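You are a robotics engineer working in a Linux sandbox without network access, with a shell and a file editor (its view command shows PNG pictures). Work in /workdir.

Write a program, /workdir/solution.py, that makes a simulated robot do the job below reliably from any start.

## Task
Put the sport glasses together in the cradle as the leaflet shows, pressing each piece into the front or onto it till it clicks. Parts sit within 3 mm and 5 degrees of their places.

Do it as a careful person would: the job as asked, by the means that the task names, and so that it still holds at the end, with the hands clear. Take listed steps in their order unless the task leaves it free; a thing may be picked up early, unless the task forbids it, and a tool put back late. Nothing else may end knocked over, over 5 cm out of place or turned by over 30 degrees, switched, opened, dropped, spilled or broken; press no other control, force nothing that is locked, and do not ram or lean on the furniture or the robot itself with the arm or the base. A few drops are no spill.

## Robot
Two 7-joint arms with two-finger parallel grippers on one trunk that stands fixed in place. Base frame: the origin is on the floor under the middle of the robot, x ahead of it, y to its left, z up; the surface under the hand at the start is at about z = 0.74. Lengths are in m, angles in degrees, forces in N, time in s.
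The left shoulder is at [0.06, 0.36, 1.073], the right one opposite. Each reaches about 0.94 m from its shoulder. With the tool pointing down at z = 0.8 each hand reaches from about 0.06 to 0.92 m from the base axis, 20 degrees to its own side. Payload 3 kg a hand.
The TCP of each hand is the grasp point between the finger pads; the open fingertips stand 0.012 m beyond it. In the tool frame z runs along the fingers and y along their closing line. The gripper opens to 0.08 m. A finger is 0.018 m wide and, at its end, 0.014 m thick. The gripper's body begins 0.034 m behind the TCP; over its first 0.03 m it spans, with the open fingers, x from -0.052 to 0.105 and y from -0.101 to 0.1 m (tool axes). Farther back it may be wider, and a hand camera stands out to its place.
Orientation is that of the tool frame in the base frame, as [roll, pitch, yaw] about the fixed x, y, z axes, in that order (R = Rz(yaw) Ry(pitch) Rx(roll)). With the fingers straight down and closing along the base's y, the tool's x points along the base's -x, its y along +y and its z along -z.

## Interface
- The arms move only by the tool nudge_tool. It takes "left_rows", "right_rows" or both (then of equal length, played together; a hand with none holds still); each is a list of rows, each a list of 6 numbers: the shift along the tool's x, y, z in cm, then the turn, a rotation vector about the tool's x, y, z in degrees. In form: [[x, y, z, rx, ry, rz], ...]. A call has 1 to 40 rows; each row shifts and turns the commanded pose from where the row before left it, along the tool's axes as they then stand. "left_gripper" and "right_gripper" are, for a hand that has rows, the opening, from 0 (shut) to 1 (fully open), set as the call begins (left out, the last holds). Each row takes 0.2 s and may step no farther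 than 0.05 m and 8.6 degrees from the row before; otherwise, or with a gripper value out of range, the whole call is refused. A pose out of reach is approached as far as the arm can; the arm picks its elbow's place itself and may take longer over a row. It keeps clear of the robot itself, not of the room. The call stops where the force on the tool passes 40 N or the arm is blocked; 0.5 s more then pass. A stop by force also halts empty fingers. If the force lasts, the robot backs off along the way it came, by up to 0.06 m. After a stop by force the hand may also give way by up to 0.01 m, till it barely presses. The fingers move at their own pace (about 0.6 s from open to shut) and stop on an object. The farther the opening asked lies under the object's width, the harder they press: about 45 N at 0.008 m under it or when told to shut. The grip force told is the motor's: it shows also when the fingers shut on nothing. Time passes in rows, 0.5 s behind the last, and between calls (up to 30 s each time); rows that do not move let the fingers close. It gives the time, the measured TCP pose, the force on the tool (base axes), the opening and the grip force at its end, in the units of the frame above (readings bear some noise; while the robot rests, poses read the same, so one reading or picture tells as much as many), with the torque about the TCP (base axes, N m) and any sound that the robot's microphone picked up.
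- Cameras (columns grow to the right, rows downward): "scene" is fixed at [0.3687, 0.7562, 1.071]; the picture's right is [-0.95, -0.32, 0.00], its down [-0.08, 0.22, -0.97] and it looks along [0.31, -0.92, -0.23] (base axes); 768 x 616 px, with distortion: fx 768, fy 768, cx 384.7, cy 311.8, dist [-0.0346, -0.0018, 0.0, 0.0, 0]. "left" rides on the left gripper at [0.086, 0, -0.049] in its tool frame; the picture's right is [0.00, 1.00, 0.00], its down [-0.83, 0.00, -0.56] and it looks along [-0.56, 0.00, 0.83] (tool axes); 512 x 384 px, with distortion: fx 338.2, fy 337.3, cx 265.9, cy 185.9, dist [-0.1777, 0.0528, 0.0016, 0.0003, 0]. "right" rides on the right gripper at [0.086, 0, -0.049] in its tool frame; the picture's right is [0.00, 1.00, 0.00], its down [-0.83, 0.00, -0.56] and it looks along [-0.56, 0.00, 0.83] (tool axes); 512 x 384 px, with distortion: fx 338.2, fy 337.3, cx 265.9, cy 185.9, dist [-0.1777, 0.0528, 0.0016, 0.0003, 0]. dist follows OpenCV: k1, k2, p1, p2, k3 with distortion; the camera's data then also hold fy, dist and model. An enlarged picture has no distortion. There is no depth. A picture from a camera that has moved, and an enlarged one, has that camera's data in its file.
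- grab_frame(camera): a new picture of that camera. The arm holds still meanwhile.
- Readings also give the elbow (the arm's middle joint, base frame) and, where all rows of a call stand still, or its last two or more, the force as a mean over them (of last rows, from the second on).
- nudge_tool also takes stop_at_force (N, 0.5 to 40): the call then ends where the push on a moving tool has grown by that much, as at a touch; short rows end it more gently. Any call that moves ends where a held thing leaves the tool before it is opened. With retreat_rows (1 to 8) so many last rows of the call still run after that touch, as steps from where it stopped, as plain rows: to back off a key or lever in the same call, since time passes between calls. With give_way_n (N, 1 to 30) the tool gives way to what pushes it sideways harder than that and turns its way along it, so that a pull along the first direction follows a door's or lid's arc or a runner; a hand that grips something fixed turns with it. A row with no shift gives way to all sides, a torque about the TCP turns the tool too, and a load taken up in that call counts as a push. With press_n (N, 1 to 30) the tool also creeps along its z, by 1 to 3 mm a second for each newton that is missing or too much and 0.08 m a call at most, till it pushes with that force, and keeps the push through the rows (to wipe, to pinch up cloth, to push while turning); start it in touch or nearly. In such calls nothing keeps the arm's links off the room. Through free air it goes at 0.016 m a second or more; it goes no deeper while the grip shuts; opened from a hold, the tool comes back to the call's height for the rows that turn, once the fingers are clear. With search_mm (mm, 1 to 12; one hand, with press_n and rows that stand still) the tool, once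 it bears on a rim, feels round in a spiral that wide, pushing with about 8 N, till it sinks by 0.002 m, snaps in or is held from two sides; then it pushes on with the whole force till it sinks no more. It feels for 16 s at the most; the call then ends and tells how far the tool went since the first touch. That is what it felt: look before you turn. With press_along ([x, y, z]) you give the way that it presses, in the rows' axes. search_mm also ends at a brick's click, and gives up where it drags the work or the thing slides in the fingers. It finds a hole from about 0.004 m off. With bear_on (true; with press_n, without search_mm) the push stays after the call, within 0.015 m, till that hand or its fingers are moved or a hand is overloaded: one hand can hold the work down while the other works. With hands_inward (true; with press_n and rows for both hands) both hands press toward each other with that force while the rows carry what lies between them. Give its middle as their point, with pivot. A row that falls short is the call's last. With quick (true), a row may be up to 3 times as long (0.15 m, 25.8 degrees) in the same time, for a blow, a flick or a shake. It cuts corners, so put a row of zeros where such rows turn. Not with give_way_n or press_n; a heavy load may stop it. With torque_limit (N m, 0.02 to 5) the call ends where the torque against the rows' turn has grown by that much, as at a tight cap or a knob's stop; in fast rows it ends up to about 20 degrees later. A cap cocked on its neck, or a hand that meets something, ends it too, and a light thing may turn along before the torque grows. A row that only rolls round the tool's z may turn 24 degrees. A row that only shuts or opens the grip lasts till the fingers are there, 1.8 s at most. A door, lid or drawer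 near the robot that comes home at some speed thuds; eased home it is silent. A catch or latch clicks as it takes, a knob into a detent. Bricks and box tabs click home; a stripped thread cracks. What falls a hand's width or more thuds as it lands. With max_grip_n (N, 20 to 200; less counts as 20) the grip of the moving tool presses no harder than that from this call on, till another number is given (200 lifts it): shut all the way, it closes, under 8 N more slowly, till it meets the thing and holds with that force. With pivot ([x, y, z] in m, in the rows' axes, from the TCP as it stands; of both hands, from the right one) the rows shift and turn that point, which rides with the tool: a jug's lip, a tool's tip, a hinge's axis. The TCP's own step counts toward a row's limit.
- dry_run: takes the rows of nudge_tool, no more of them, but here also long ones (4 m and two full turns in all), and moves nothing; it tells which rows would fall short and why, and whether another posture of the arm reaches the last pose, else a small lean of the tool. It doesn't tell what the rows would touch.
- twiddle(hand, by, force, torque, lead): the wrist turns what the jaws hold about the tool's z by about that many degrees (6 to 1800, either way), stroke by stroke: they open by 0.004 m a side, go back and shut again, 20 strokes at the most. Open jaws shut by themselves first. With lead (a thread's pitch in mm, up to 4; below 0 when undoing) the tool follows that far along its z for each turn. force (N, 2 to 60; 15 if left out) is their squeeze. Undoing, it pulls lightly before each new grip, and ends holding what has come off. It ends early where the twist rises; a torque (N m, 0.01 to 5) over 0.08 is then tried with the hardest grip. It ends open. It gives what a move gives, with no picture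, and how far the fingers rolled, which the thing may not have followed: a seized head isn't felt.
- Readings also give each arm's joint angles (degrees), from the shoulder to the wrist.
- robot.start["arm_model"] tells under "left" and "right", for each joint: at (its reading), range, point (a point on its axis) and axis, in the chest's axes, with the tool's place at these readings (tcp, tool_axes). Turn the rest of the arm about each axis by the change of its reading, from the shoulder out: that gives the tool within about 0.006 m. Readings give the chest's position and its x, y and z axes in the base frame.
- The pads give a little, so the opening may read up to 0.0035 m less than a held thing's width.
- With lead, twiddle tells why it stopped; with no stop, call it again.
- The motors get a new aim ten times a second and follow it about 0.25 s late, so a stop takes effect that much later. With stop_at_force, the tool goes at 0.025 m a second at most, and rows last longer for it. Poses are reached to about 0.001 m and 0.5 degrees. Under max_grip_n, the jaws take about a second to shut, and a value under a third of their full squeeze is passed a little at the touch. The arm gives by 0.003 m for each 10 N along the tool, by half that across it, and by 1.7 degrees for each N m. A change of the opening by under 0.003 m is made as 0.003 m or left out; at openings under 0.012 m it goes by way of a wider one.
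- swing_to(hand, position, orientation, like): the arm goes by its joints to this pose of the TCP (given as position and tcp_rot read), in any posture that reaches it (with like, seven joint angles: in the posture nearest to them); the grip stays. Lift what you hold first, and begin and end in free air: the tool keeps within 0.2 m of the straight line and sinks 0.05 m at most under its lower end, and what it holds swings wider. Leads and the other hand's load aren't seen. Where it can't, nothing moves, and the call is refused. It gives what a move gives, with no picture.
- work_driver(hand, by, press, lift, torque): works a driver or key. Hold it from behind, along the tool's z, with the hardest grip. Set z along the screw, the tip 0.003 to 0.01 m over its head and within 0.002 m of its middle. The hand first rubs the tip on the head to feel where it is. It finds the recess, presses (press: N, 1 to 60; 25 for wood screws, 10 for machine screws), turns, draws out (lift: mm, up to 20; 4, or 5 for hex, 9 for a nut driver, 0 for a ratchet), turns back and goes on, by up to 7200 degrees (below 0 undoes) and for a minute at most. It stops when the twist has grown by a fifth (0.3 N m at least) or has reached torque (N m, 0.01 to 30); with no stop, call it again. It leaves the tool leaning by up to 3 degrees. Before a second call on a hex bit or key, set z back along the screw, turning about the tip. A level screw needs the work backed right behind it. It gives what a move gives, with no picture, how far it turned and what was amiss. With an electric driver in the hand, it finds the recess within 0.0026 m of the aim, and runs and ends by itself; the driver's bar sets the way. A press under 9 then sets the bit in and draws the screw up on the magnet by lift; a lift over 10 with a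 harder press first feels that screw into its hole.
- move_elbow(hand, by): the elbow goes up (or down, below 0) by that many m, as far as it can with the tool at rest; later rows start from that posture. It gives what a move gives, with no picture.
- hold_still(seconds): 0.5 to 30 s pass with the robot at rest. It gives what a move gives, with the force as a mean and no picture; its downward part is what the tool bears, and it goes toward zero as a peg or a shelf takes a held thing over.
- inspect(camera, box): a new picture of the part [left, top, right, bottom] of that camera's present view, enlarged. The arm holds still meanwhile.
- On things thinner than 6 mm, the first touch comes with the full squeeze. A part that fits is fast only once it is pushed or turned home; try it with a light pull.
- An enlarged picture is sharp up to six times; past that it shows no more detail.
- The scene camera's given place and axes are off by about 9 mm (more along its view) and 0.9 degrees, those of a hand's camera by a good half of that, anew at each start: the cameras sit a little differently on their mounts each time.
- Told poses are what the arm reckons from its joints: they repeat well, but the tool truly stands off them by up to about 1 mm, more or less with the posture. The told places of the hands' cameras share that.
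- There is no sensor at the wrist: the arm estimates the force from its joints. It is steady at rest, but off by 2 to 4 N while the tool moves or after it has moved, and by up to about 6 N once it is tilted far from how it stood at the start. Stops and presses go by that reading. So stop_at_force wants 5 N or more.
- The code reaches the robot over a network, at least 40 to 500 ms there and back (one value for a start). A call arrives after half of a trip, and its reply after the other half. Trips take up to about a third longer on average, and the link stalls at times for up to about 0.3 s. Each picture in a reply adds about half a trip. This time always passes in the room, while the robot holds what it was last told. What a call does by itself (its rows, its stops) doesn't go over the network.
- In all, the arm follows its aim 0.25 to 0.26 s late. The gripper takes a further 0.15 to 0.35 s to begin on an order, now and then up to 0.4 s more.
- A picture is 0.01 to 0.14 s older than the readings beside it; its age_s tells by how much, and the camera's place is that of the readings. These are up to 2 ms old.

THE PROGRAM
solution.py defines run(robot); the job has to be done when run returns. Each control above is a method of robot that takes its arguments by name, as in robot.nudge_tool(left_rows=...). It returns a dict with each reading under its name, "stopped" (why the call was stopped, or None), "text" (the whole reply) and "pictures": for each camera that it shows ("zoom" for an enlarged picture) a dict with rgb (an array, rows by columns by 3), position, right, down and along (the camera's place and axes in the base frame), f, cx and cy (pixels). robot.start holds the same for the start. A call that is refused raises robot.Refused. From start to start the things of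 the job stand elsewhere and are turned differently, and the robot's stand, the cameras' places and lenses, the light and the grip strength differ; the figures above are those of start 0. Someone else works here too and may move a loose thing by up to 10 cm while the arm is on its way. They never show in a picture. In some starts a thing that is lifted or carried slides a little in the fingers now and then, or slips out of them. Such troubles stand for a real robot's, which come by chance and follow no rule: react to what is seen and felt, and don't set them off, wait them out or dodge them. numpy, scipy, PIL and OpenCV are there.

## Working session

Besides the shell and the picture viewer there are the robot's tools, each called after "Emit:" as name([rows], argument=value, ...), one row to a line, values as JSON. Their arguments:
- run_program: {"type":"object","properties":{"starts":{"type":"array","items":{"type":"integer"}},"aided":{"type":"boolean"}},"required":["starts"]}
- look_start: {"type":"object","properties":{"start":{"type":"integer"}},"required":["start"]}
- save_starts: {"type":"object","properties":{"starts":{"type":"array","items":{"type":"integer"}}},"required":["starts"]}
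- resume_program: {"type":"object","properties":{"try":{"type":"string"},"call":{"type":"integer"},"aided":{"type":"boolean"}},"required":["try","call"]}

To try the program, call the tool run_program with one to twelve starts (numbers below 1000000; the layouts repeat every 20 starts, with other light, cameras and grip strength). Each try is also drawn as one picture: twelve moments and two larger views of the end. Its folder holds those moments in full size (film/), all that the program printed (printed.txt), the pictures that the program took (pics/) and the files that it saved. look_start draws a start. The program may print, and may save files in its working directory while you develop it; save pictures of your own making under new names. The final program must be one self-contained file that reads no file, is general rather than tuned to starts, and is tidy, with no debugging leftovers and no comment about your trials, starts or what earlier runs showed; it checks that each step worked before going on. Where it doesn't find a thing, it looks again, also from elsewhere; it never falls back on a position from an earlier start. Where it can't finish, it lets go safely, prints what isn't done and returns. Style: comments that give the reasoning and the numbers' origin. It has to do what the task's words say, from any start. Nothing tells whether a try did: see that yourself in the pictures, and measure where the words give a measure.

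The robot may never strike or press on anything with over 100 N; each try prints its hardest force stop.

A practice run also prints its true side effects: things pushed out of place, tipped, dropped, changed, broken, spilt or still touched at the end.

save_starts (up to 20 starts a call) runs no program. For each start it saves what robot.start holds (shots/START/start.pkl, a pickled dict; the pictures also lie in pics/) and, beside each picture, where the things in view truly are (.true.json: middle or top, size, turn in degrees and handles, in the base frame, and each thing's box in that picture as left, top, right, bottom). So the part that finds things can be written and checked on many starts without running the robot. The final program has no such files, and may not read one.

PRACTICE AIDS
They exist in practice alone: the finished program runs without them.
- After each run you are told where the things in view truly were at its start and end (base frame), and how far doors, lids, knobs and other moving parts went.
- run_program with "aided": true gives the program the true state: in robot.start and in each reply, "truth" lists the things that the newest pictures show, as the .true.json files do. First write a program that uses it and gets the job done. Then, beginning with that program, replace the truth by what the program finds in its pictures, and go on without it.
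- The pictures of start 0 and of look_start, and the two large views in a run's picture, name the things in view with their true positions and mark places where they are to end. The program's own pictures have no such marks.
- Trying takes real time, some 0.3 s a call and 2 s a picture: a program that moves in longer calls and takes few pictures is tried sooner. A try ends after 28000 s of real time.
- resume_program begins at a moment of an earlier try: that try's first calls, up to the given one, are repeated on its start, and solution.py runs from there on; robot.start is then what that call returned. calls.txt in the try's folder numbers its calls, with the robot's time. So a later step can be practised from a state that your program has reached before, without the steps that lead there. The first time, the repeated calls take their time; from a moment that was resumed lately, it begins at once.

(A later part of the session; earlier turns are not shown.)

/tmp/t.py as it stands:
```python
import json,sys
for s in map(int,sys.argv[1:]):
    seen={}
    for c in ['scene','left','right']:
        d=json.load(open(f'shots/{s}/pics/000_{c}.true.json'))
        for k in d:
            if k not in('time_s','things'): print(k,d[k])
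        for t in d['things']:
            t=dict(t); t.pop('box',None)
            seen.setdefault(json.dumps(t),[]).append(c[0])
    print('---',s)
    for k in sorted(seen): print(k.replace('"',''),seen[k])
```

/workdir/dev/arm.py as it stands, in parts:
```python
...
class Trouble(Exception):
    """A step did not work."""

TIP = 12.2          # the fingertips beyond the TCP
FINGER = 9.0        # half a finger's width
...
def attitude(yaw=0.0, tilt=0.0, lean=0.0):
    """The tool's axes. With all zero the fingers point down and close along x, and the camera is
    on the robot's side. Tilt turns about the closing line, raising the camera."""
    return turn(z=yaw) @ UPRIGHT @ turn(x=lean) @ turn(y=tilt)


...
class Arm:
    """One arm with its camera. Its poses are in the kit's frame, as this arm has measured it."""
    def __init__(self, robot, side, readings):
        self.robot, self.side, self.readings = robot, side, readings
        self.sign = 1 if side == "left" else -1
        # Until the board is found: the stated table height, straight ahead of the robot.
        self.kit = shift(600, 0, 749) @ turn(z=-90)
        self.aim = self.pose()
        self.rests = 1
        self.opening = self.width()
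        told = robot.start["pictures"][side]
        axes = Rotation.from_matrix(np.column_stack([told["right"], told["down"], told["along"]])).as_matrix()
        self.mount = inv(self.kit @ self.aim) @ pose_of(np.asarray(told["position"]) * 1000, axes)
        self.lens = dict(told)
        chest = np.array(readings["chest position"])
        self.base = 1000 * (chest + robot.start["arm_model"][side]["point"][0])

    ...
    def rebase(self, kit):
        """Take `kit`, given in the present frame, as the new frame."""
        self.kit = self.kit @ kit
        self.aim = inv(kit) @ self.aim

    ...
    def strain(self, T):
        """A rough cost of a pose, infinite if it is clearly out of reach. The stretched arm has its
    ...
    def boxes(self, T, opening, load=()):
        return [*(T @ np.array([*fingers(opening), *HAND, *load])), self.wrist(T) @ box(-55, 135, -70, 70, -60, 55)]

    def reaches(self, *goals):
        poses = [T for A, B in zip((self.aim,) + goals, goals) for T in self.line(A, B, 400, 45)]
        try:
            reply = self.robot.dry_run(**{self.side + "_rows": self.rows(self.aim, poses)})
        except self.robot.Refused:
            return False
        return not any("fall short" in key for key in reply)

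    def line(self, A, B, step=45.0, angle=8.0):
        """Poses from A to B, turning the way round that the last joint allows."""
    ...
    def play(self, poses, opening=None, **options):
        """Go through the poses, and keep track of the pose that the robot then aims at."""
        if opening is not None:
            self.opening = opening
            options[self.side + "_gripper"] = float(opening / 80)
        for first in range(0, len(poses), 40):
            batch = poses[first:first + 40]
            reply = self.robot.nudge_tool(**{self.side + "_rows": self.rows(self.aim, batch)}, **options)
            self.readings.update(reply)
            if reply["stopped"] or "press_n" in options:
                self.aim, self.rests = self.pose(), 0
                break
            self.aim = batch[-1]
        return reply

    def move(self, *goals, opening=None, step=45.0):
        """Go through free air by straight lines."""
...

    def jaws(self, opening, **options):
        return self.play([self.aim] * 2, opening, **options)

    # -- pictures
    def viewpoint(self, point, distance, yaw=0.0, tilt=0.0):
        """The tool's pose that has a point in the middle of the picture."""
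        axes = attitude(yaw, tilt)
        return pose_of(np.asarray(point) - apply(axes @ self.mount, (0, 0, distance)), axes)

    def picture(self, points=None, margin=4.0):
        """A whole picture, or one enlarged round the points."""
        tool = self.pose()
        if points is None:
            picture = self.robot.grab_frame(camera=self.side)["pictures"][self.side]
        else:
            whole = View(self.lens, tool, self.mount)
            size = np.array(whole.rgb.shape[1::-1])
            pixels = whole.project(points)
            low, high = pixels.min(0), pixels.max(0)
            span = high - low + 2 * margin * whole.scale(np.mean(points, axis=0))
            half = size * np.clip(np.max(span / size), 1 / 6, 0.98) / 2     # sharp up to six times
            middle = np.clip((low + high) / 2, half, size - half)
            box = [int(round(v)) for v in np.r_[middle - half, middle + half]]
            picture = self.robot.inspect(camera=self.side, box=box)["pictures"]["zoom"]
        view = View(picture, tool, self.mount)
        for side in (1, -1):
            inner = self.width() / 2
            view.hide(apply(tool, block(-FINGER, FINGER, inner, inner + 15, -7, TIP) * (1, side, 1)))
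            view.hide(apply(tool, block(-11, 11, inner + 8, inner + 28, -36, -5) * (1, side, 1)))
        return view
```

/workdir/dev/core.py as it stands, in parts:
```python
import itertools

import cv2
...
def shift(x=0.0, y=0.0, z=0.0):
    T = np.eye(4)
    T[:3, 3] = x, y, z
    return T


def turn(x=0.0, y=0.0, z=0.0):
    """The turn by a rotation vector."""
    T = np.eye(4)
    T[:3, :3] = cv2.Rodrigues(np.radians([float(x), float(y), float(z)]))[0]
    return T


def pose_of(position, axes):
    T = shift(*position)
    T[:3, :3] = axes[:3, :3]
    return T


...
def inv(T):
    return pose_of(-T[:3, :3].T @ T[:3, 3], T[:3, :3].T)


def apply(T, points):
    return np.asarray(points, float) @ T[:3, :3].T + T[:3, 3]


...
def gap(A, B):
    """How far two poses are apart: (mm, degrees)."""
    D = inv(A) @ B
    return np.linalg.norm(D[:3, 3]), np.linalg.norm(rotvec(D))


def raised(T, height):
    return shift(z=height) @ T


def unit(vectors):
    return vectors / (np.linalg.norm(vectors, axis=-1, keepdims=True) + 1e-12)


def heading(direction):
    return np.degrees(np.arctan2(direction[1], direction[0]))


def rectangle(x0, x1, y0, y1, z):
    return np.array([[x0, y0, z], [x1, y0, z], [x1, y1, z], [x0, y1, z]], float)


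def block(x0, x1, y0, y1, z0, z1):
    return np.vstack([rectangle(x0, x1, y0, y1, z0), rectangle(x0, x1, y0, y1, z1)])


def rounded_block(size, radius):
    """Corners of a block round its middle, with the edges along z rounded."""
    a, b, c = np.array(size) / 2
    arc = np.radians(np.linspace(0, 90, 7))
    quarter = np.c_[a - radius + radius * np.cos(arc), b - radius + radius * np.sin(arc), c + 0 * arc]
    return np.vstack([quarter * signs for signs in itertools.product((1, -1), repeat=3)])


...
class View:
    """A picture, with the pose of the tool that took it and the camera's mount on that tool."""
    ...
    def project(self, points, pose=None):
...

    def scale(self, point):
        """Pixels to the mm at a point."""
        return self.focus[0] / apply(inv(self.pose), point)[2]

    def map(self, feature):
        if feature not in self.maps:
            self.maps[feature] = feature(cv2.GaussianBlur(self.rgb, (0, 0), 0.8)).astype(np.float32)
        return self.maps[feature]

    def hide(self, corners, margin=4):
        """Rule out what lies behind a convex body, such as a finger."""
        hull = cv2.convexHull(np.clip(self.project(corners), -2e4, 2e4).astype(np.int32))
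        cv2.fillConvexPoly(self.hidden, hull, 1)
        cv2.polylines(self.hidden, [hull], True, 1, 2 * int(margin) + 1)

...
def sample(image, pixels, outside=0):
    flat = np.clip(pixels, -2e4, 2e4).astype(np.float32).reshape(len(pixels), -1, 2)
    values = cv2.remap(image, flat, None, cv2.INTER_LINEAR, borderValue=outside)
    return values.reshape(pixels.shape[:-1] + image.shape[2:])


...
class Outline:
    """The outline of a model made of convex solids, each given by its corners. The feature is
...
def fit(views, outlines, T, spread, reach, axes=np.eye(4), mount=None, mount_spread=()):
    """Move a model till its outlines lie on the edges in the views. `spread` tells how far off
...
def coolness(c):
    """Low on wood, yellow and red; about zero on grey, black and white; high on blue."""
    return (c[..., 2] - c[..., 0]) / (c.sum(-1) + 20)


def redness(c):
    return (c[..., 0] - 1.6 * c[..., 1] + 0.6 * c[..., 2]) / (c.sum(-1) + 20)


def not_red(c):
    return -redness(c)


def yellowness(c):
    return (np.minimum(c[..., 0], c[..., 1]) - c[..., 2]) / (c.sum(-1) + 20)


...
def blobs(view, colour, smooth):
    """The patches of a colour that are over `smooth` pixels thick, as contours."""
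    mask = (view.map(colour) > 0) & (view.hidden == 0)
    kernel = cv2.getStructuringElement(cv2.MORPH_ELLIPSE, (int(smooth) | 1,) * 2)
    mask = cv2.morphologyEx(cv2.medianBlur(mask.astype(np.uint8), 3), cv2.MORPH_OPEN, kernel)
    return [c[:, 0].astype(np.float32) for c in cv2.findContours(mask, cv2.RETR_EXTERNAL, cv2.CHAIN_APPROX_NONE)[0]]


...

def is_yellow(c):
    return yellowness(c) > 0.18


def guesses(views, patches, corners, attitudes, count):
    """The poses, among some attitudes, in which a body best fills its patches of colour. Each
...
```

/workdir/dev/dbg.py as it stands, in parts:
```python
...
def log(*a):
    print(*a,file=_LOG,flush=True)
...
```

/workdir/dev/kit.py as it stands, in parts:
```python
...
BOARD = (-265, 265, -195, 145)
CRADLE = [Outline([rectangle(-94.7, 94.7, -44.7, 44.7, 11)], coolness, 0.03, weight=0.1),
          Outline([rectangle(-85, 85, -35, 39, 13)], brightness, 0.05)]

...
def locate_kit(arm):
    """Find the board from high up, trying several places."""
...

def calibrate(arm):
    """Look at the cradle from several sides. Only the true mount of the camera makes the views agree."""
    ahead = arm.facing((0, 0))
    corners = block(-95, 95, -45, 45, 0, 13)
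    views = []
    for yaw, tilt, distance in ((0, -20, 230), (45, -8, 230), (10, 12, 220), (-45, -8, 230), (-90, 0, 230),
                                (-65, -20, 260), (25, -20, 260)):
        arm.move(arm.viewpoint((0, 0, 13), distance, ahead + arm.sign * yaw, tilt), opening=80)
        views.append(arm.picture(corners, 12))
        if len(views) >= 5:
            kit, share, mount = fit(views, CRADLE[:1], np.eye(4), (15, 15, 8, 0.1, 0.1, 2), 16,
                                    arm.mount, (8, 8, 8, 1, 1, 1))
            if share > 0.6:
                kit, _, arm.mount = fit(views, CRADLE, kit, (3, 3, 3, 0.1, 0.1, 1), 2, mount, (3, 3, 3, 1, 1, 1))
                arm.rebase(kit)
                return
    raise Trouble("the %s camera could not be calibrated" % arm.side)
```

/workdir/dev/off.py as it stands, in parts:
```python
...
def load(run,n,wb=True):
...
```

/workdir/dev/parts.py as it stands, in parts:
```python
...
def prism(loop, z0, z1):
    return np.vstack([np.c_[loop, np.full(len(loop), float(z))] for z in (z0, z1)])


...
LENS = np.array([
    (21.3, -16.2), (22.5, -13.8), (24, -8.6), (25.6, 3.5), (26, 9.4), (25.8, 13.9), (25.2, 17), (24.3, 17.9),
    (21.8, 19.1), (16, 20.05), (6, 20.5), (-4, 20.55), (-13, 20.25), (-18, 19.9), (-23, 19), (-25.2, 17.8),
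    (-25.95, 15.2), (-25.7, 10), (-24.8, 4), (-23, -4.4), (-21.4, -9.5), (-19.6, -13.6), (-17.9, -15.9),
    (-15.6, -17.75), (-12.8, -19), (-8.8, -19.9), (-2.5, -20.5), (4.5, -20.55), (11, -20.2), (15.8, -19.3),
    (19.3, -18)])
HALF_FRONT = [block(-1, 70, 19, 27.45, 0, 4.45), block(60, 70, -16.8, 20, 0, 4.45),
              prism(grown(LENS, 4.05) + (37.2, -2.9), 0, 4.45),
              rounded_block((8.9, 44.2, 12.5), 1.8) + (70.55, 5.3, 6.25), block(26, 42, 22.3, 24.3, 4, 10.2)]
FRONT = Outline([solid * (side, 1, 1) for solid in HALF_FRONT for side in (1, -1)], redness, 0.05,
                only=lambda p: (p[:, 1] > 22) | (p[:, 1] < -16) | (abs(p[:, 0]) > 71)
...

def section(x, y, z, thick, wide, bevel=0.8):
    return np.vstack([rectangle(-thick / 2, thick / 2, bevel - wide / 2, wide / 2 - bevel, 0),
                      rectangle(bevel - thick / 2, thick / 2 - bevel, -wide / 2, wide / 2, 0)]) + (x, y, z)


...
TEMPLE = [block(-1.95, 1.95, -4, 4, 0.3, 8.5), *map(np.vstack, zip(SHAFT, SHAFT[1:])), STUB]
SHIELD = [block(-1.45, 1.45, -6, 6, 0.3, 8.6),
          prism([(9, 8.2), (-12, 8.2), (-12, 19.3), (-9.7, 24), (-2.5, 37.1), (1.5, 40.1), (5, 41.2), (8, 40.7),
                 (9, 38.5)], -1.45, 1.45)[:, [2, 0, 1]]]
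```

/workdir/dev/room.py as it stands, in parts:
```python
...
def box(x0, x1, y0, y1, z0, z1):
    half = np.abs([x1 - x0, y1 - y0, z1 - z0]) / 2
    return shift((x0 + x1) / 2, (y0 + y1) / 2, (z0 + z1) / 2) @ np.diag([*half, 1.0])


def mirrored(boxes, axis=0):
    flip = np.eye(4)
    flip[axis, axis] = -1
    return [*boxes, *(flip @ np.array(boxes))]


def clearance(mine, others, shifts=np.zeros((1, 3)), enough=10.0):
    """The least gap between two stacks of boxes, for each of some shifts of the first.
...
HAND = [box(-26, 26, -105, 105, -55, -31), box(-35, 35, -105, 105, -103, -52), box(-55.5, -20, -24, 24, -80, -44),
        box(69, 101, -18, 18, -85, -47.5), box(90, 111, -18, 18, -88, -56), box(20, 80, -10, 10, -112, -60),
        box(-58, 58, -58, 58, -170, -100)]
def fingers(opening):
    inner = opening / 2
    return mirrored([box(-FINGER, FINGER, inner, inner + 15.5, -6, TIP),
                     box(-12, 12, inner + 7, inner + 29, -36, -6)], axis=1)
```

```bash
cd /workdir/dev
cat e6.py | head -70; grep -h "stopped\|heard" ../runs/009_start19/log.txt ../runs/010*/log.txt | cut -c1-420 | tail -6; python3 - <<'E'
import json,glob
seen={}
for f in sorted(glob.glob('/workdir/shots/*/pics/*scene.true.json')):
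    d=json.load(open(f)); d=d if isinstance(d,list) else d.get('things',d)
    for t in d: seen.setdefault(t['name'],t)
for k,t in seen.items(): print(k,t.get('size'),t.get('foot_top_z'))
E
```

```text
def touch(a,goal,force=5,step=0.5,**k):
    return a.play(a.line(a.aim,goal,step),stop_at_force=force,**k)
def tru(a,name):
    for t in _TRUTH[0] or []:
        if name in t['name']: log('TRUE',t['name'],apply(inv(a.kit),np.array(t['centre'])*1000),t['yaw'],t['tilt'],t['foot_top_z'])
def run(robot):
    robot=Spy(robot); rd=dict(robot.start)
    L,R=Arm(robot,'left',rd),Arm(robot,'right',rd)
    R.move(pose_of((420,-200,300),attitude()))
    k=locate_kit(L); L.rebase(k); calibrate(L); R.rebase(inv(R.kit)@L.kit)
    log('kit',six(L.kit),'mount',six(L.mount))
    P=lambda x,y,z,*a: pose_of((x,y,z),attitude(*a))
    up=lambda T,h: shift(z=h)@T
    def zcal(a):
        a.move(P(-40,5,80),opening=0); a.move(P(-40,5,13+TIP+3),step=20); touch(a,P(-40,5,13+TIP-4))
        dz=a.pose()[2,3]-13-TIP; log('dz',dz); a.rebase(shift(z=dz)); a.mount=shift(z=-dz)@a.mount
        a.move(P(-40,5,100),opening=80)
    zcal(L)
    def front(a,F,sp=(3,3,1,.3,.3,2),r=4):
        v=a.picture(apply(F,block(-75,75,-28,28,0,13))); return fit([v],[FRONT],F,sp,r)[0]
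    F=shift(-172.5,99.5,12); G=shift(70.5,5,5.7+TIP)@attitude()
    L.move(up(F@shift(-40)@G,70)); F=front(L,F)
    L.move(up(F@G,30),opening=24); L.move(F@G,step=10); L.jaws(0); L.jaws(0)
    H=inv(L.pose())@F
    L.move(up(F@G,25),step=10); H2=inv(L.pose())@front(L,L.pose()@H,(2,2,1,2,2,2)); log('inhand',six(inv(H)@H2))
    S=shift(0,3,13)
    L.move(up(S@inv(H2),24),step=25); L.move(up(S@inv(H2),9),step=10); front(L,L.pose()@H2,(2,2,1,2,2,2))
    r=touch(L,up(S@inv(H2),-3),6,1); log(r['text']); log('front at',six(L.pose()@H2))
    L.jaws(20); L.move(up(L.aim,30)); L.move(P(-37,0,95),opening=80); F=front(L,S); tru(L,'front')
    for m,u in ((-1,-227.5),(1,-142.7)):
        O=Outline([prism(LENS*(m,1),-1,1)],coolness,0.05); T=shift(u,-16.4,15); G=shift(0,0,TIP-0.6)@attitude(-90)
        L.move(up(T@G,70),opening=56)
        T=fit([L.picture(apply(T,O.solids[0]))],[O],T,(3,3,.3,.1,.1,2),3)[0]
        L.move(up(T@G,8),step=25); L.move(T@G,step=4); L.jaws(0,max_grip_n=20); L.jaws(0)
        H=inv(L.pose())@T; L.move(up(T@G,25),step=10)
        T2=L.pose()@H; H2=inv(L.pose())@fit([L.picture(apply(T2,O.solids[0]))],[O],T2,(1,1,.3,1,3,2),3)[0]; log('inhand',six(inv(H)@H2))
        S=F@shift(m*37.2,-2.9,2.6)
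        L.move(up(S@inv(H2),24),step=25); L.move(up(S@inv(H2),6),step=10); L.picture(apply(S,O.solids[0]),10)
        r=touch(L,up(S@inv(H2),-3),6,.5); log(r['text']); log('lens at',six(inv(S)@L.pose()@H2)); L.picture(apply(S,O.solids[0]),10)
        L.jaws(45); L.move(up(L.aim,60)); L.picture(apply(S,O.solids[0]),10); tru(L,'lens')
        L.jaws(0); L.move(up(S@G,6),step=20); r=touch(L,up(S@G,-3),5,.5); log(r['text']); log('tip',six(inv(S)@L.pose()@shift(z=TIP)))
        r=L.play([L.aim]*10,press_n=25); log(r['text']); log('tip',six(inv(S)@L.pose()@shift(z=TIP)))
        L.move(up(L.aim,70),opening=60); L.picture(apply(S,O.solids[0]),10); tru(L,'lens')
    L.move(P(-380,-200,300))
    calibrate(R); zcal(R)
    log('STATE',base64.b64encode(pickle.dumps((L.kit,L.mount,R.kit,R.mount))).decode())
   #75 t=93 l run 10 to [ 38.89   1.22  30.76 -89.86  -0.17   0.25] err [ 0.3 -0.2 -1.4] F [-7.3 -8.7 25.6] w 0.0 19.1 {'press_n': 25} {'heard': 'snap'}
heard: snap
   #91 t=115 r touch 15 to [-40.    5.   21.2   0.    0.    0. ] err [-0.3  0.5  8.4] F [-0.  -0.7  1.2] w 0.0 22.9 {'stop_at_force': 5} {'stopped': "stopped in row 4 (right hand): the force on the tool changed by as much as was asked; the commanded pose now lies on the row's line, as far along as the tool got", 'stopped in row 4 (right hand)': "the force on the tool changed by as much as was a
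['stopped', 'text', 'time_s', 'left_position', 'left_tcp_rot', 'left_wrist_force', 'left_torque', 'left_width', 'left_finger_force', 'left_joint angles', 'left_elbow', 'right_position', 'right_tcp_rot', 'right_wrist_force', 'right_torque', 'right_width', 'right_finger_force', 'right_joint angles', 'right_elbow', "right joints allow a turn about the tool's z of", 'chest position', 'chest axes', 'truth', 'pictures', 'a
   #116 t=143 r touch 22 to [ 70.53  -2.57  47.38   0.14 -19.78   0.01] err [-0.7  0.9  8.1] F [-0.  -1.6  4.7] w 2.2 32.9 {'stop_at_force': 6} {'stopped': "stopped in row 16 (right hand): the force on the tool changed by as much as was asked; the commanded pose now lies on the row's line, as far along as the tool got", 'stopped in row 16 (right hand)': "the force on the tool changed by as much as was
   #118 t=147 r touch 23 to [ 69.79  -1.66  33.51   0.19 -19.78   0.19] err [ 0.4 -0.1 20.7] F [ 1.3 -1.4  5.5] w 2.2 32.7 {'stop_at_force': 26} {'stopped': "stopped in row 15 (right hand): the force on the tool changed by as much as was asked; the commanded pose now lies on the row's line, as far along as the tool got", 'heard': 'snap', 'stopped in row 15 (right hand)': "the force on the tool changed 
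frame front [0.15, 0.055, 0.013] [0.761, 0.774]
left mirror lens [0.052, 0.041, 0.002] [0.763, 0.765]
nose pad [0.007, 0.015, 0.011] [0.749, 0.756]
brow pad [0.044, 0.008, 0.011] [0.749, 0.757]
side shield [0.003, 0.021, 0.041] [0.751, 0.792]
left sport temple [0.012, 0.015, 0.13] [0.751, 0.881]
ear grip [0.008, 0.012, 0.03] [0.749, 0.757]
right mirror lens [0.052, 0.041, 0.002] [0.763, 0.765]
right sport temple [0.012, 0.015, 0.13] [0.751, 0.881]
brown mailer left inner wall None None
brown mailer left wall top None None
brown mailer left outer wall None None
brown mailer left front ear None None
nose rest [0.028, 0.02, 0.049] [0.751, 0.8]
glazing cradle [0.19, 0.09, 0.02] [0.749, 0.769]
glasses job board [0.53, 0.34, 0.029] [0.74, 0.769]
brown mailer left back ear None None
brown mailer left lid wing None None
brown mailer tuck flap None None
```

```bash
cd /workdir/dev; python3 - <<'E'
s=open('core.py').read()
s=s.replace("import itertools\n","import copy\nimport itertools\nfrom collections import namedtuple\n")
s=s.replace('''def is_yellow(c):
    return yellowness(c) > 0.18
''','''Colour = namedtuple("Colour", "test feature least")
WHITE = Colour(is_white, whiteness, 0.012)
BLACK = Colour(is_black, darkness, 0.1)
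YELLOW = Colour(lambda c: yellowness(c) > 0.18, yellowness, 0.03)
RED = Colour(lambda c: redness(c) > 0.15, redness, 0.05)
BLUE = Colour(lambda c: coolness(c) > 0.21, coolness, 0.04)
''')
s=s.replace("mask = (view.map(colour) > 0)","mask = (view.map(colour.test) > 0)")
s=s.replace('''def not_red(c):
    return -redness(c)


''','')
s=s.replace('''    def scale(self, point):''','''    def on_level(self, pixels, z):
        """Where they meet a level."""
        rays = self.rays(pixels)
        return self.pose[:3, 3] + rays * (z - self.pose[2, 3]) / np.minimum(rays[..., 2:], -0.01)

    def scale(self, point):''')
open('core.py','w').write(s)

s=open('arm.py').read()
s=s.replace("        self.lens = dict(told)\n","        self.lens = dict(told)\n        self.white = 1.0\n")
s=s.replace("view = View(picture, tool, self.mount)","view = View(picture, tool, self.mount, self.white)")
s=s.replace('''    def jaws(self, opening, **options):
        return self.play([self.aim] * 2, opening, **options)
''','''    def creep(self, goal, stops, point=(0, 0, TIP)):
        """Go by stops toward a goal. Friction leaves the tool some 0.5 mm off its aim, so make up at
        each for how far a point of the tool has missed the last. Gives the aim that meets the goal."""
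        fix = np.eye(4)
        for T in stops:
            self.move(fix @ T, step=max(gap(self.aim, T)[0] / 3, 1))
            now = self.pose()
            righted = pose_of((0, 0, 0), T @ inv(now)) if T is stops[0] else np.eye(4)
            fix = shift(*apply(T, point) - apply(righted @ now, point)) @ righted @ self.aim @ inv(T)
        return fix @ goal

    def touch(self, goal, force=5.0):
        """Go slowly toward a goal till the push has grown by a force. Gives what is left of the way."""
        start = self.aim
        way = unit(goal[:3, 3] - start[:3, 3])
        if self.play(self.line(start, goal, 0.8), stop_at_force=force)["stopped"]:
            # The robot now aims at the point of the line to which the tool has come.
            self.aim = shift(*way * (way @ (self.pose()[:3, 3] - start[:3, 3]))) @ start
        return way @ (goal[:3, 3] - self.aim[:3, 3])

    def jaws(self, opening, **options):
        """Open or shut, and wait till the fingers stand."""
        self.play([self.aim] * 4, opening, **options)
        for _ in range(4):
            before = self.width()
            self.play([self.aim])
            if abs(self.width() - before) < 0.3:
                break
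''')
s=s.replace('''            self.readings.update(reply)
''','''            self.readings.update(reply)
            self.clicks += any(sound in str(reply.get("heard")) for sound in ("snap", "click"))
''').replace("        self.rests = 1\n","        self.rests = 1\n        self.clicks = 0\n")
open('arm.py','w').write(s)

s=open('kit.py').read()
s=s.replace('''CRADLE = [Outline([rectangle(-94.7, 94.7, -44.7, 44.7, 11)], coolness, 0.03, weight=0.1),
          Outline([rectangle(-85, 85, -35, 39, 13)], brightness, 0.05)]''','''TABLE, SLAB = -9.0, 14.0
CRADLE = [Outline([rectangle(-94.7, 94.7, -44.7, 44.7, 12)], coolness, 0.03, weight=0.1),
          Outline([rectangle(-85, 85, -35, 39, SLAB)], brightness, 0.05)]''')
a=s.index('def calibrate(')
s=s[:a]+'''def calibrate(arm):
    """Look at the cradle from several sides: only the true mount of the camera makes the views agree.
    They tell little of its height, so that is felt."""
    ahead = arm.facing((0, 0))
    views = []
    for yaw, tilt, distance in ((0, -20, 230), (45, -8, 230), (10, 12, 220), (-45, -8, 230), (-90, 0, 230),
                                (-65, -20, 260), (25, -20, 260)):
        arm.move(arm.viewpoint((0, 0, SLAB), distance, ahead + arm.sign * yaw, tilt), opening=80)
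        views.append(arm.picture(block(-95, 95, -45, 45, 0, SLAB), 12))
        if len(views) >= 5:
            kit, share, mount = fit(views, CRADLE[:1], np.eye(4), (15, 15, 8, 0.1, 0.1, 2), 16,
                                    mount=arm.mount, mount_spread=(8, 8, 8, 1, 1, 1))
            if share > 0.6:
                break
    else:
        raise Trouble("the %s camera could not be calibrated" % arm.side)
    kit, _, mount = fit(views, CRADLE, kit, (3, 3, 3, 0.1, 0.1, 1), 2, mount=mount, mount_spread=(3, 3, 3, 1, 1, 1))

    on_slab = kit @ pose_of((-40 * arm.sign, 5, SLAB + TIP), attitude())
    arm.move(raised(on_slab, 60), opening=0)
    for _ in range(3):
        arm.move(raised(on_slab, 8), step=20)
        arm.touch(raised(on_slab, -9))
        rise = arm.pose()[2, 3] - on_slab[2, 3]
        if abs(rise) < 4:
            break
    else:
        raise Trouble("the cradle was not felt where it was seen")
    kit, _, arm.mount = fit(views, CRADLE, raised(kit, rise), (1, 1, 0, 0.1, 0.1, 1), 2,
                            mount=raised(mount, -rise), mount_spread=(1, 1, 1, 1, 1, 1))
    arm.move(raised(on_slab, 180), opening=80)
    slab = apply(kit, [rectangle(-x, x, 0, 22, SLAB) for x in range(5, 60, 5)])
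    white = np.median([sample(view.rgb, view.project(slab, view.tool @ arm.mount)) for view in views], (0, 1, 2))
    arm.white = white / white.mean()
    arm.rebase(kit)
'''
open('kit.py','w').write(s)

s=open('parts.py').read()
a=s.index('FRONT = Outline'); b=s.index('def section')
s=s[:a]+'''

def free_edges(p):
    """Which points of the front's outline no fitted piece can hide or mimic."""
    return (p[:, 1] > 22) | (p[:, 1] < -16) | (abs(p[:, 0]) > 71) | (p[:, 1] < 2) & (abs(p[:, 0]) < 30)


'''+s[b:]
s+='''

class Piece:
    """A piece of the kit.
    solids   convex bodies that give its outline, each by its corners
    bulk     boxes round it, 1 mm wider; by default one box round all
    holds    boxes whose faces along the given axis the jaws may take, each with a cost
    mate, seat, travel   what it goes into, its pose there and the length of the way in
    let_go   how far above the seat the hand must get it; below 0, it has room to slide in the jaws
    top      where to press on it
    hole     the size of the hole in its foot, if it looks the same either way up"""

    def __init__(self, name, colour, solids, bulk=None, holds=(), pose=None, side=1, mate=None, seat=(0, 0, 0),
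                 travel=6.0, let_go=-2.0, top=None, hole=None, wobble=0.0, squeeze=200, only=None):
        mirror = np.diag([side, 1, 1, 1.0])
        self.name, self.colour, self.mate, self.hole = name, colour, mate, hole
        self.travel, self.let_go, self.wobble, self.squeeze = travel, let_go, wobble, squeeze
        self.solids = [apply(mirror, solid) for solid in solids]
        self.outlines = [Outline(self.solids, colour.feature, colour.least, only=only)]
        self.corners = np.vstack(self.solids)
        low, high = self.corners.min(0), self.corners.max(0)
        self.middle, self.size = (low + high) / 2, high - low
        self.bulk = mirror @ np.array(bulk) if bulk else np.array([box(*np.c_[low, high].ravel())])
        self.holds = [(axis, mirror @ faces, cost) for axis, faces, cost in holds]
        self.seat = shift(*apply(mirror, seat))
        self.foot = np.array([0, 0, low[2]])
        self.top = apply(mirror, top or (0, 0, high[2]))
        self.lies = pose            # where it was last seen or put
        self.sure = pose is not None
        self.fast = False           # clicked in
        self.failed = []            # tool poses at which a grip has come to nothing

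    def pose(self):
        return self.home() if self.fast else self.lies

    def home(self):
        return self.mate.pose() @ self.seat


def the_kit():
    """The cradle, and the pieces in the leaflet's order. Sizes and the places of the board's fixed
    stands were measured in calibrated pictures; the pads and ear grips may lie anywhere."""
    pins = [box(u - r, u + r, v - r, v + r, SLAB, 20) for u, v, r in ((13, 34.3, 4), (79, 8, 4), (60, -25, 4), (0, -17, 7))]
    cradle = Piece("cradle", WHITE, [block(-95, 95, -45, 45, 0, SLAB)], pose=np.eye(4),
                   bulk=[box(-96, 96, -46, 46, 0, 12), box(-86, 86, -36, 40, 0, SLAB), *mirrored(pins)])
    cradle.outlines = CRADLE
    front = Piece("front", RED, [solid * (side, 1, 1) for solid in HALF_FRONT for side in (1, -1)],
                  bulk=mirrored([box(0, 70, -28.5, 28.5, 0, 4.45), box(65.1, 76, -17.8, 28.4, 0, 12.5),
                                 box(25, 43, 21.3, 25.3, 0, 10.5), box(8.5, 13.5, -7.5, -2.5, 0, 10.6)]),
                  holds=[(0, faces, 0) for faces in mirrored([box(66.1, 75, -2, 12, 5, 12)])],
                  pose=shift(-172.3, 99.8, 12), mate=cradle, seat=(0, 3, SLAB), let_go=-0.7, only=free_edges)
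    sides = (-1, 1)
    lenses = [Piece("lens", BLUE, [prism(LENS, -1, 1)], holds=[(1, box(-8, 10, -20.5, 20.5, -1, 1), 0)],
                    pose=shift(-185 + 42.5 * side, -16.3, 15), side=side, mate=front, seat=(37.2, -2.9, 2.6),
                    travel=2.85, let_go=3.2, squeeze=20) for side in sides]
    nose_pads = [Piece("nose pad", WHITE, [rounded_block((7.2, 15, 10.9), 3.1)],
                       holds=[(0, box(-3.6, 3.6, -4.4, 4.4, -5.3, 5.3), 0), (1, box(0, 0, -7.5, 7.5, -5.3, 5.3), 0.3),
                              (2, box(-3.3, 3.3, -6, 6, -5.5, 5.5), 0)],
                       side=side, mate=front, seat=(11, -4.95, 9.95), hole=(3.2, 3.2)) for side in sides]
    brow_pads = [Piece("brow pad", BLACK, [rounded_block((43.8, 8, 10.8), 2.4)],
                       holds=[(0, box(-22, 22, -1, 1, -5.3, 5.3), 0.3), (1, box(-8, 8, -4, 4, -5.3, 5.3), 0),
                              (2, box(-10, 10, -3.8, 3.8, -5.5, 5.5), 0)],
                       side=side, mate=front, seat=(34, 23.3, 9.95), hole=(16, 2.2)) for side in sides]
    shields = [Piece("side shield", BLACK, SHIELD, bulk=[box(-2.5, 2.5, -13, 10, 0, 41.2)],
                     holds=[(0, box(-1.45, 1.45, -6, 8, 22, 36), 0), (1, box(-1.4, 1.4, -12, 9, 9, 19), 2)],
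                     pose=shift(185 + 42.5 * side, 15.5, 2.2), side=side, mate=front, seat=(70.5, -5.9, 4.5),
                     travel=8, top=(0, 5, 41.2), wobble=2) for side in sides]
    temples = [Piece("temple", RED, TEMPLE,
                     bulk=[box(-3, 4.2, -6.5, 6.5, 0, 60), box(-5.3, 4.2, -7.3, 6, 60, 90),
                           box(-9.7, 0.4, -10.5, 3.3, 90, 108), box(-9.7, -4.1, -9.8, -2.2, 108, 130.2)],
                     holds=[(axis, box(-8.65, -5.15, -8.8, -3.2, 114, 125), 0.5 * axis) for axis in (0, 1)],
                     pose=shift(185 + 42.5 * side, 95.5, 2.3), side=side, mate=front, seat=(70.5, 16.6, 4.5),
                     travel=8, top=(-6.9, -6, 130.2), wobble=3) for side in sides]
    ear_grips = [Piece("ear grip", YELLOW, [rounded_block((8.4, 11.8, 29.8), 3.2)],
                       holds=[(0, box(-4.2, 4.2, -2.7, 2.7, -9, 9), 0), (1, box(-0.8, 0.8, -6, 6, -9, 9), 0),
                              (2, box(-3.5, 3.5, -5, 5, -15, 15), 0.5)],
                       side=side, mate=temple, seat=(-6.9, -6, 123), travel=22, hole=(3.6, 5.8))
                 for side, temple in zip(sides, temples)]
    return cradle, [front, *lenses, *nose_pads, *brow_pads, *shields, *temples, *ear_grips]


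def stand(u, v, wide, deep, high):
    return [box(x - wide / 2 - 1, x + wide / 2 + 1, v - deep / 2 - 1, v + deep / 2 + 1, 0, high) for x in u]


GROUND = [box(-295, 900, -225, 600, -60, TABLE), box(*BOARD, -20, 0)]
# The stands of the front, lenses, shields, temples and ear grips; the jobs next door on the left and right.
FIXTURES = [*stand((-240.5, -104.5), 100, 10, 76, 12), *stand((-227.5, -142.5), -16, 26, 26, 13.5),
            *stand((142.5, 227.5), 15.5, 21, 37, 10), *stand((142.5, 227.5), 95.5, 25, 33, 20),
            *stand((142.5, 227.5), -57, 6, 8, 14), box(-900, -335, -60, 400, TABLE, 110),
            box(320, 900, 270, 500, TABLE, 260)]
'''
open('parts.py','w').write(s)
E
cat > bench.py <<'E'


# ---------------------------------------------------------------- getting about

HOVER = 45.0        # the height over a grip or a place from which the hand looks and comes down
LEVEL = np.array([(turn(z=yaw) @ face)[:3, :3] for yaw in range(0, 360, 4)
                  for face in (turn(), turn(x=90), turn(x=180), turn(x=-90), turn(y=90), turn(y=-90))])
ASKEW = Rotation.from_quat(np.random.default_rng(0).normal(size=(8000, 4))).as_matrix()


def levelled(T):
    """The nearest attitude with one axis upright."""
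    axis = T[:3, np.argmax(np.abs(T[2, :3]))]
    hinge = np.cross(axis * np.sign(axis[2]), (0, 0, 1))
    return turn(*unit(hinge) * np.degrees(np.arcsin(np.linalg.norm(hinge)))) @ pose_of((0, 0, 0), T)


class Bench:
    """What is known of the workplace, and the moves and looks in it. One arm works at a time."""

    def __init__(self, robot):
        readings = dict(robot.start)
        self.arms = [Arm(robot, side, readings) for side in ("left", "right")]
        self.arm = self.arms[0]
        self.cradle, self.pieces = the_kit()
        self.leaflet = shift(0, 165, TABLE)     # its foot; till it is measured, right behind the board
        self.held, self.hold = None, None       # the piece in the hand, and its pose in the tool's frame
        self.overview = []

    def set_up(self):
        left, right = self.arms
        right.move(self.parking(right))
        left.rebase(locate_kit(left))
        calibrate(left)
        right.rebase(inv(right.kit) @ left.kit)
        self.use(right)
        calibrate(right)
        self.survey(0)
        foot = Outline([rectangle(-200, 170, 0, 100, 0)], warmth, 0.03, only=lambda p: p[:, 1] < 1)
        view = self.arm.picture()
        found = [fit([view], [foot], shift(0, v, TABLE), (0, 30, 0, 0, 0, 8), 35) for v in (190, 230)]
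        leaflet, share, _ = max(found, key=lambda f: f[1])
        if share > 0.5:
            self.leaflet = leaflet

    @staticmethod
    def parking(arm):
        return pose_of((-400 * arm.sign, -250, 450), attitude())

    def known(self, but=None):
        return [piece for piece in (self.cradle, *self.pieces)
                if piece.lies is not None and piece is not but and piece is not self.held]

    def room(self, but=None):
        """All that a hand has to keep clear of, but for the other hand."""
        leaflet = self.leaflet @ turn(x=-30) @ box(-260, 240, -5, 40, 0, 310)
        return np.array([*GROUND, *FIXTURES, leaflet, *(b for p in self.known(but) for b in p.pose() @ p.bulk)])

    def route(self, arm, goal, opening):
        """The lowest free way to a pose: up, across and down."""
        other = self.arms[arm is self.arms[0]]
        room = [*self.room(), *other.boxes(self.parking(other), 80)]
        load = self.hold @ self.held.bulk if self.held else ()

        def air(A, B):
            return clearance([b for T in [A] + arm.line(A, B, 10, 4) for b in arm.boxes(T, opening, load)], room)[0]

        for height in (0, 70, 110, 170, 230, 300):
            up, over = (raised(T, max(height - T[2, 3], 0)) for T in (arm.aim, goal))
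            if air(over, goal) < 0:
                break
            if air(up, over) > 8 and arm.reaches(up, over, goal):
                return up, over, goal
        return None

    def use(self, arm):
        if arm is not self.arm:
            self.go(self.arm, self.parking(self.arm))
            self.arm = arm

    def go(self, arm, goal, opening=None):
        way = self.route(arm, goal, arm.width() if opening is None else opening)
        if way is None:
            raise Trouble("the %s arm finds no way" % arm.side)
        self.use(arm)
        if opening is not None and abs(opening - arm.width()) > 3:
            arm.move(way[0])
            arm.play([arm.aim] * 3, opening)
        arm.move(*way)

    # -- looking

    def without_others(self, view, piece):
        """A view with the floor, the leaflet and other things of the piece's colour ruled out."""
        view = copy.copy(view)
        ground = view.on_level(np.indices(view.hidden.shape[::-1]).T, TABLE)
        behind = apply(inv(self.leaflet), ground)
        view.hidden = view.hidden | ((ground[..., 0] < -295) | (ground[..., 1] < -225)
                                     | (behind[..., 1] > -3) & (behind[..., 0] < 205))
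        for other in self.known(piece):
            if other.colour is piece.colour and other.sure:
                for solid in other.solids:
                    view.hide(apply(other.pose(), solid), 3 * view.scale(other.pose()[:3, 3]).clip(1, 10))
        return view

    def survey(self, turn_no):
        """Take pictures of all the table, from another place at each turn."""
        aside, yaw = ((40, 0), (-120, 0), (200, 0), (0, 25), (80, -25))[turn_no]
        arm = self.arms[aside > 0] if abs(aside) > 100 else self.arm
        self.overview = []
        for aim, row in ((-70, -115), (60, 105)):
            self.go(arm, arm.viewpoint((aside, aim, 0), 500, yaw, 10), 80)
            self.overview += [arm.picture(rectangle(u - 130, u + 130, row - 120, row + 120, 0))
                              for u in (-180, 50, 280) if abs(u - aside) < 350]

    def sightings(self, piece):
        """Places where the overview shows about as much of the piece's colour as it has, the likeliest first."""
        found = []
        for view in self.overview:
            scale = view.scale(view.on_level(np.array(view.hidden.shape[::-1]) / 2, 0))
            for patch in blobs(self.without_others(view, piece), piece.colour, 3.2 * scale):
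                place = view.on_level(patch.mean(0), 2)
                area = cv2.contourArea(cv2.convexHull(patch)) / view.scale(place) ** 2
                odd = abs(np.log((area + 1) / np.prod(np.sort(piece.size)[1:])))
                if odd < 1.3 and place[0] < 480 and place[1] < 260:
                    found.append((odd, place))
        places = []
        for _, place in sorted(found, key=lambda f: f[0]):
            if all(np.linalg.norm(place - other) > 20 for other in places):
                places.append(place)
        return places[:4]

    def look(self, piece, place, earlier=(), axis=None):
        """An enlarged picture of a place with nothing in the way, from another side than the earlier
        ones, and along an axis if one is given."""
        radius = np.linalg.norm(piece.size) / 2
        room = self.room(piece)
        options = []
        for arm, yaw, tilt, distance in itertools.product(self.arms, range(0, 360, 30), (-18, 0, 20), (160, 230, 320)):
            T = arm.viewpoint(place, distance, yaw, tilt)
            camera = T @ arm.mount
            cost = arm.strain(T) + distance / 60 + abs(tilt + 10) / 40 + 1.5 * (arm is not self.arm)
            if cost < np.inf and clearance(arm.boxes(T, arm.width()), room)[0] > 8:
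                ray = camera @ box(-1, 1, -1, 1, 30, distance - 6)
                cost += 8 * np.mean(clearance([ray], room, AROUND * radius * 0.7, 1) < 0)
                cost += sum(12 * max(camera[:3, 2] @ view.pose[:3, 2] - 0.6, 0) for view in earlier)
                cost += 0 if axis is None else 25 * max(0.65 - abs(camera[:3, 2] @ axis), 0)
                options.append((cost, arm, T))
        for _, arm, T in sorted(options, key=lambda option: option[0])[:20]:
            if self.route(arm, T, arm.width()):
                self.go(arm, T)
                return arm.picture(place + block(-1, 1, -1, 1, -0.3, 0.3) * (radius + 4))
        raise Trouble("the %s can't be looked at" % piece.name)

    def measure(self, piece, place):
        """Find out whether and how a piece lies at a place."""
        views, patches, axis = [], [], None
        for _ in range(5):
            view = self.without_others(self.look(piece, place, views, axis), piece)
            scale, pixel = view.scale(place), tuple(view.project(place))
            near = [patch for patch in blobs(view, piece.colour, 2 * scale)
                    if cv2.pointPolygonTest(cv2.convexHull(patch), pixel, True) > -8 * scale]
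            if not near:
                return False
            views.append(view)
            patches.append(max(near, key=cv2.contourArea))
            if len(views) < 3:
                continue
            found = []
            for attitudes, count, tilt in ((LEVEL, 8, 0), (ASKEW, 12, 10)):
                for guess in guesses(views[-3:], patches[-3:], piece.corners, attitudes, count):
                    T, share, _ = fit(views[-3:], piece.outlines, guess, (2, 2, 2, tilt, tilt, 10), 3)
                    found.append((share - 0.08 * (tilt > 0), T))    # two more freedoms fit a little better anyway
            share, T = max(found, key=lambda f: f[0])
            if share < 0.35:
                return False
            place, axis = apply(T, piece.middle), T[:3, 2] if piece.hole else None
            if piece.hole:
                T = hole_down(piece, T, views)
            if share > 0.6 and T is not None:
                piece.lies, piece.sure = T, True
                return True
        return False

    def find(self, piece):
        """Look for a piece where it was last, then all over the table."""
        if piece.lies is not None:
            if self.measure(piece, apply(piece.lies, piece.middle)):
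                return
            piece.lies, self.overview = None, []
        for turn_no in range(6):
            if any(self.measure(piece, place) for place in self.sightings(piece)):
                return
            if turn_no < 5:
                self.survey(turn_no)
        raise Lost("the %s was not found" % piece.name)

    def check(self, piece, view=None):
        """Measure anew, from where the hand is, a piece that should lie about where it was."""
        if view is None:
            view = self.arm.picture(apply(piece.lies, piece.corners), 8)
        view = self.without_others(view, piece)
        for solid in self.held.solids if self.held else ():
            view.hide(apply(view.tool @ self.hold, solid), 8)
        spread = (3, 3, 0, piece.wobble, piece.wobble, 4)
        T, share, _ = max((fit([view], piece.outlines, piece.lies, spread, reach) for reach in (2, 4, 9)),
                          key=lambda f: f[1])
        piece.sure = share > 0.5
        if piece.sure:
            piece.lies = T
        return piece.sure


def hole_down(piece, T, views):
    """Of the two poses with the same outline, the one with the hole at the foot, or None if no view
    shows an end. A hole is under 0.65 as bright as the face round it, a plain face over 0.9."""
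    view = max(views, key=lambda view: abs(unit(view.pose[:3, 3] - T[:3, 3]) @ T[:3, 2]))
    facing = unit(view.pose[:3, 3] - T[:3, 3]) @ T[:3, 2]
    if abs(facing) < (0.45 if len(views) < 4 else 0.25):
        return None
    face = fit([view], piece.outlines, T, (1, 1, 1, 0, 0, 0), 2)[0] @ shift(z=np.sign(facing) * piece.size[2] / 2)
    grid = np.array([(x, y, 0) for x, y in itertools.product(np.linspace(-0.4, 0.4, 7), repeat=2)])
    long = np.argmax(piece.size[:2])
    beside = np.eye(3)[long] * (piece.size[long] + piece.hole[long] + 1) / 4
    hole, *rim = (np.percentile(sample(view.rgb, view.project(apply(face, points))).mean(-1), 30)
                  for points in (grid * (*piece.hole, 0), grid + beside, grid - beside))
    return T @ turn(x=180) if (hole < 0.8 * min(rim)) == (facing > 0) else T
E
cat > plan.py <<'E'


# ---------------------------------------------------------------- choosing a grip

Plan = namedtuple("Plan", "arm grip width opening goal")
Grip = namedtuple("Grip", "pose width opening offsets costs")
OFFSETS = np.array([(x, 0, z) for x in np.arange(-16, 16.1, 0.5) for z in np.arange(-17, 0, 0.5)])


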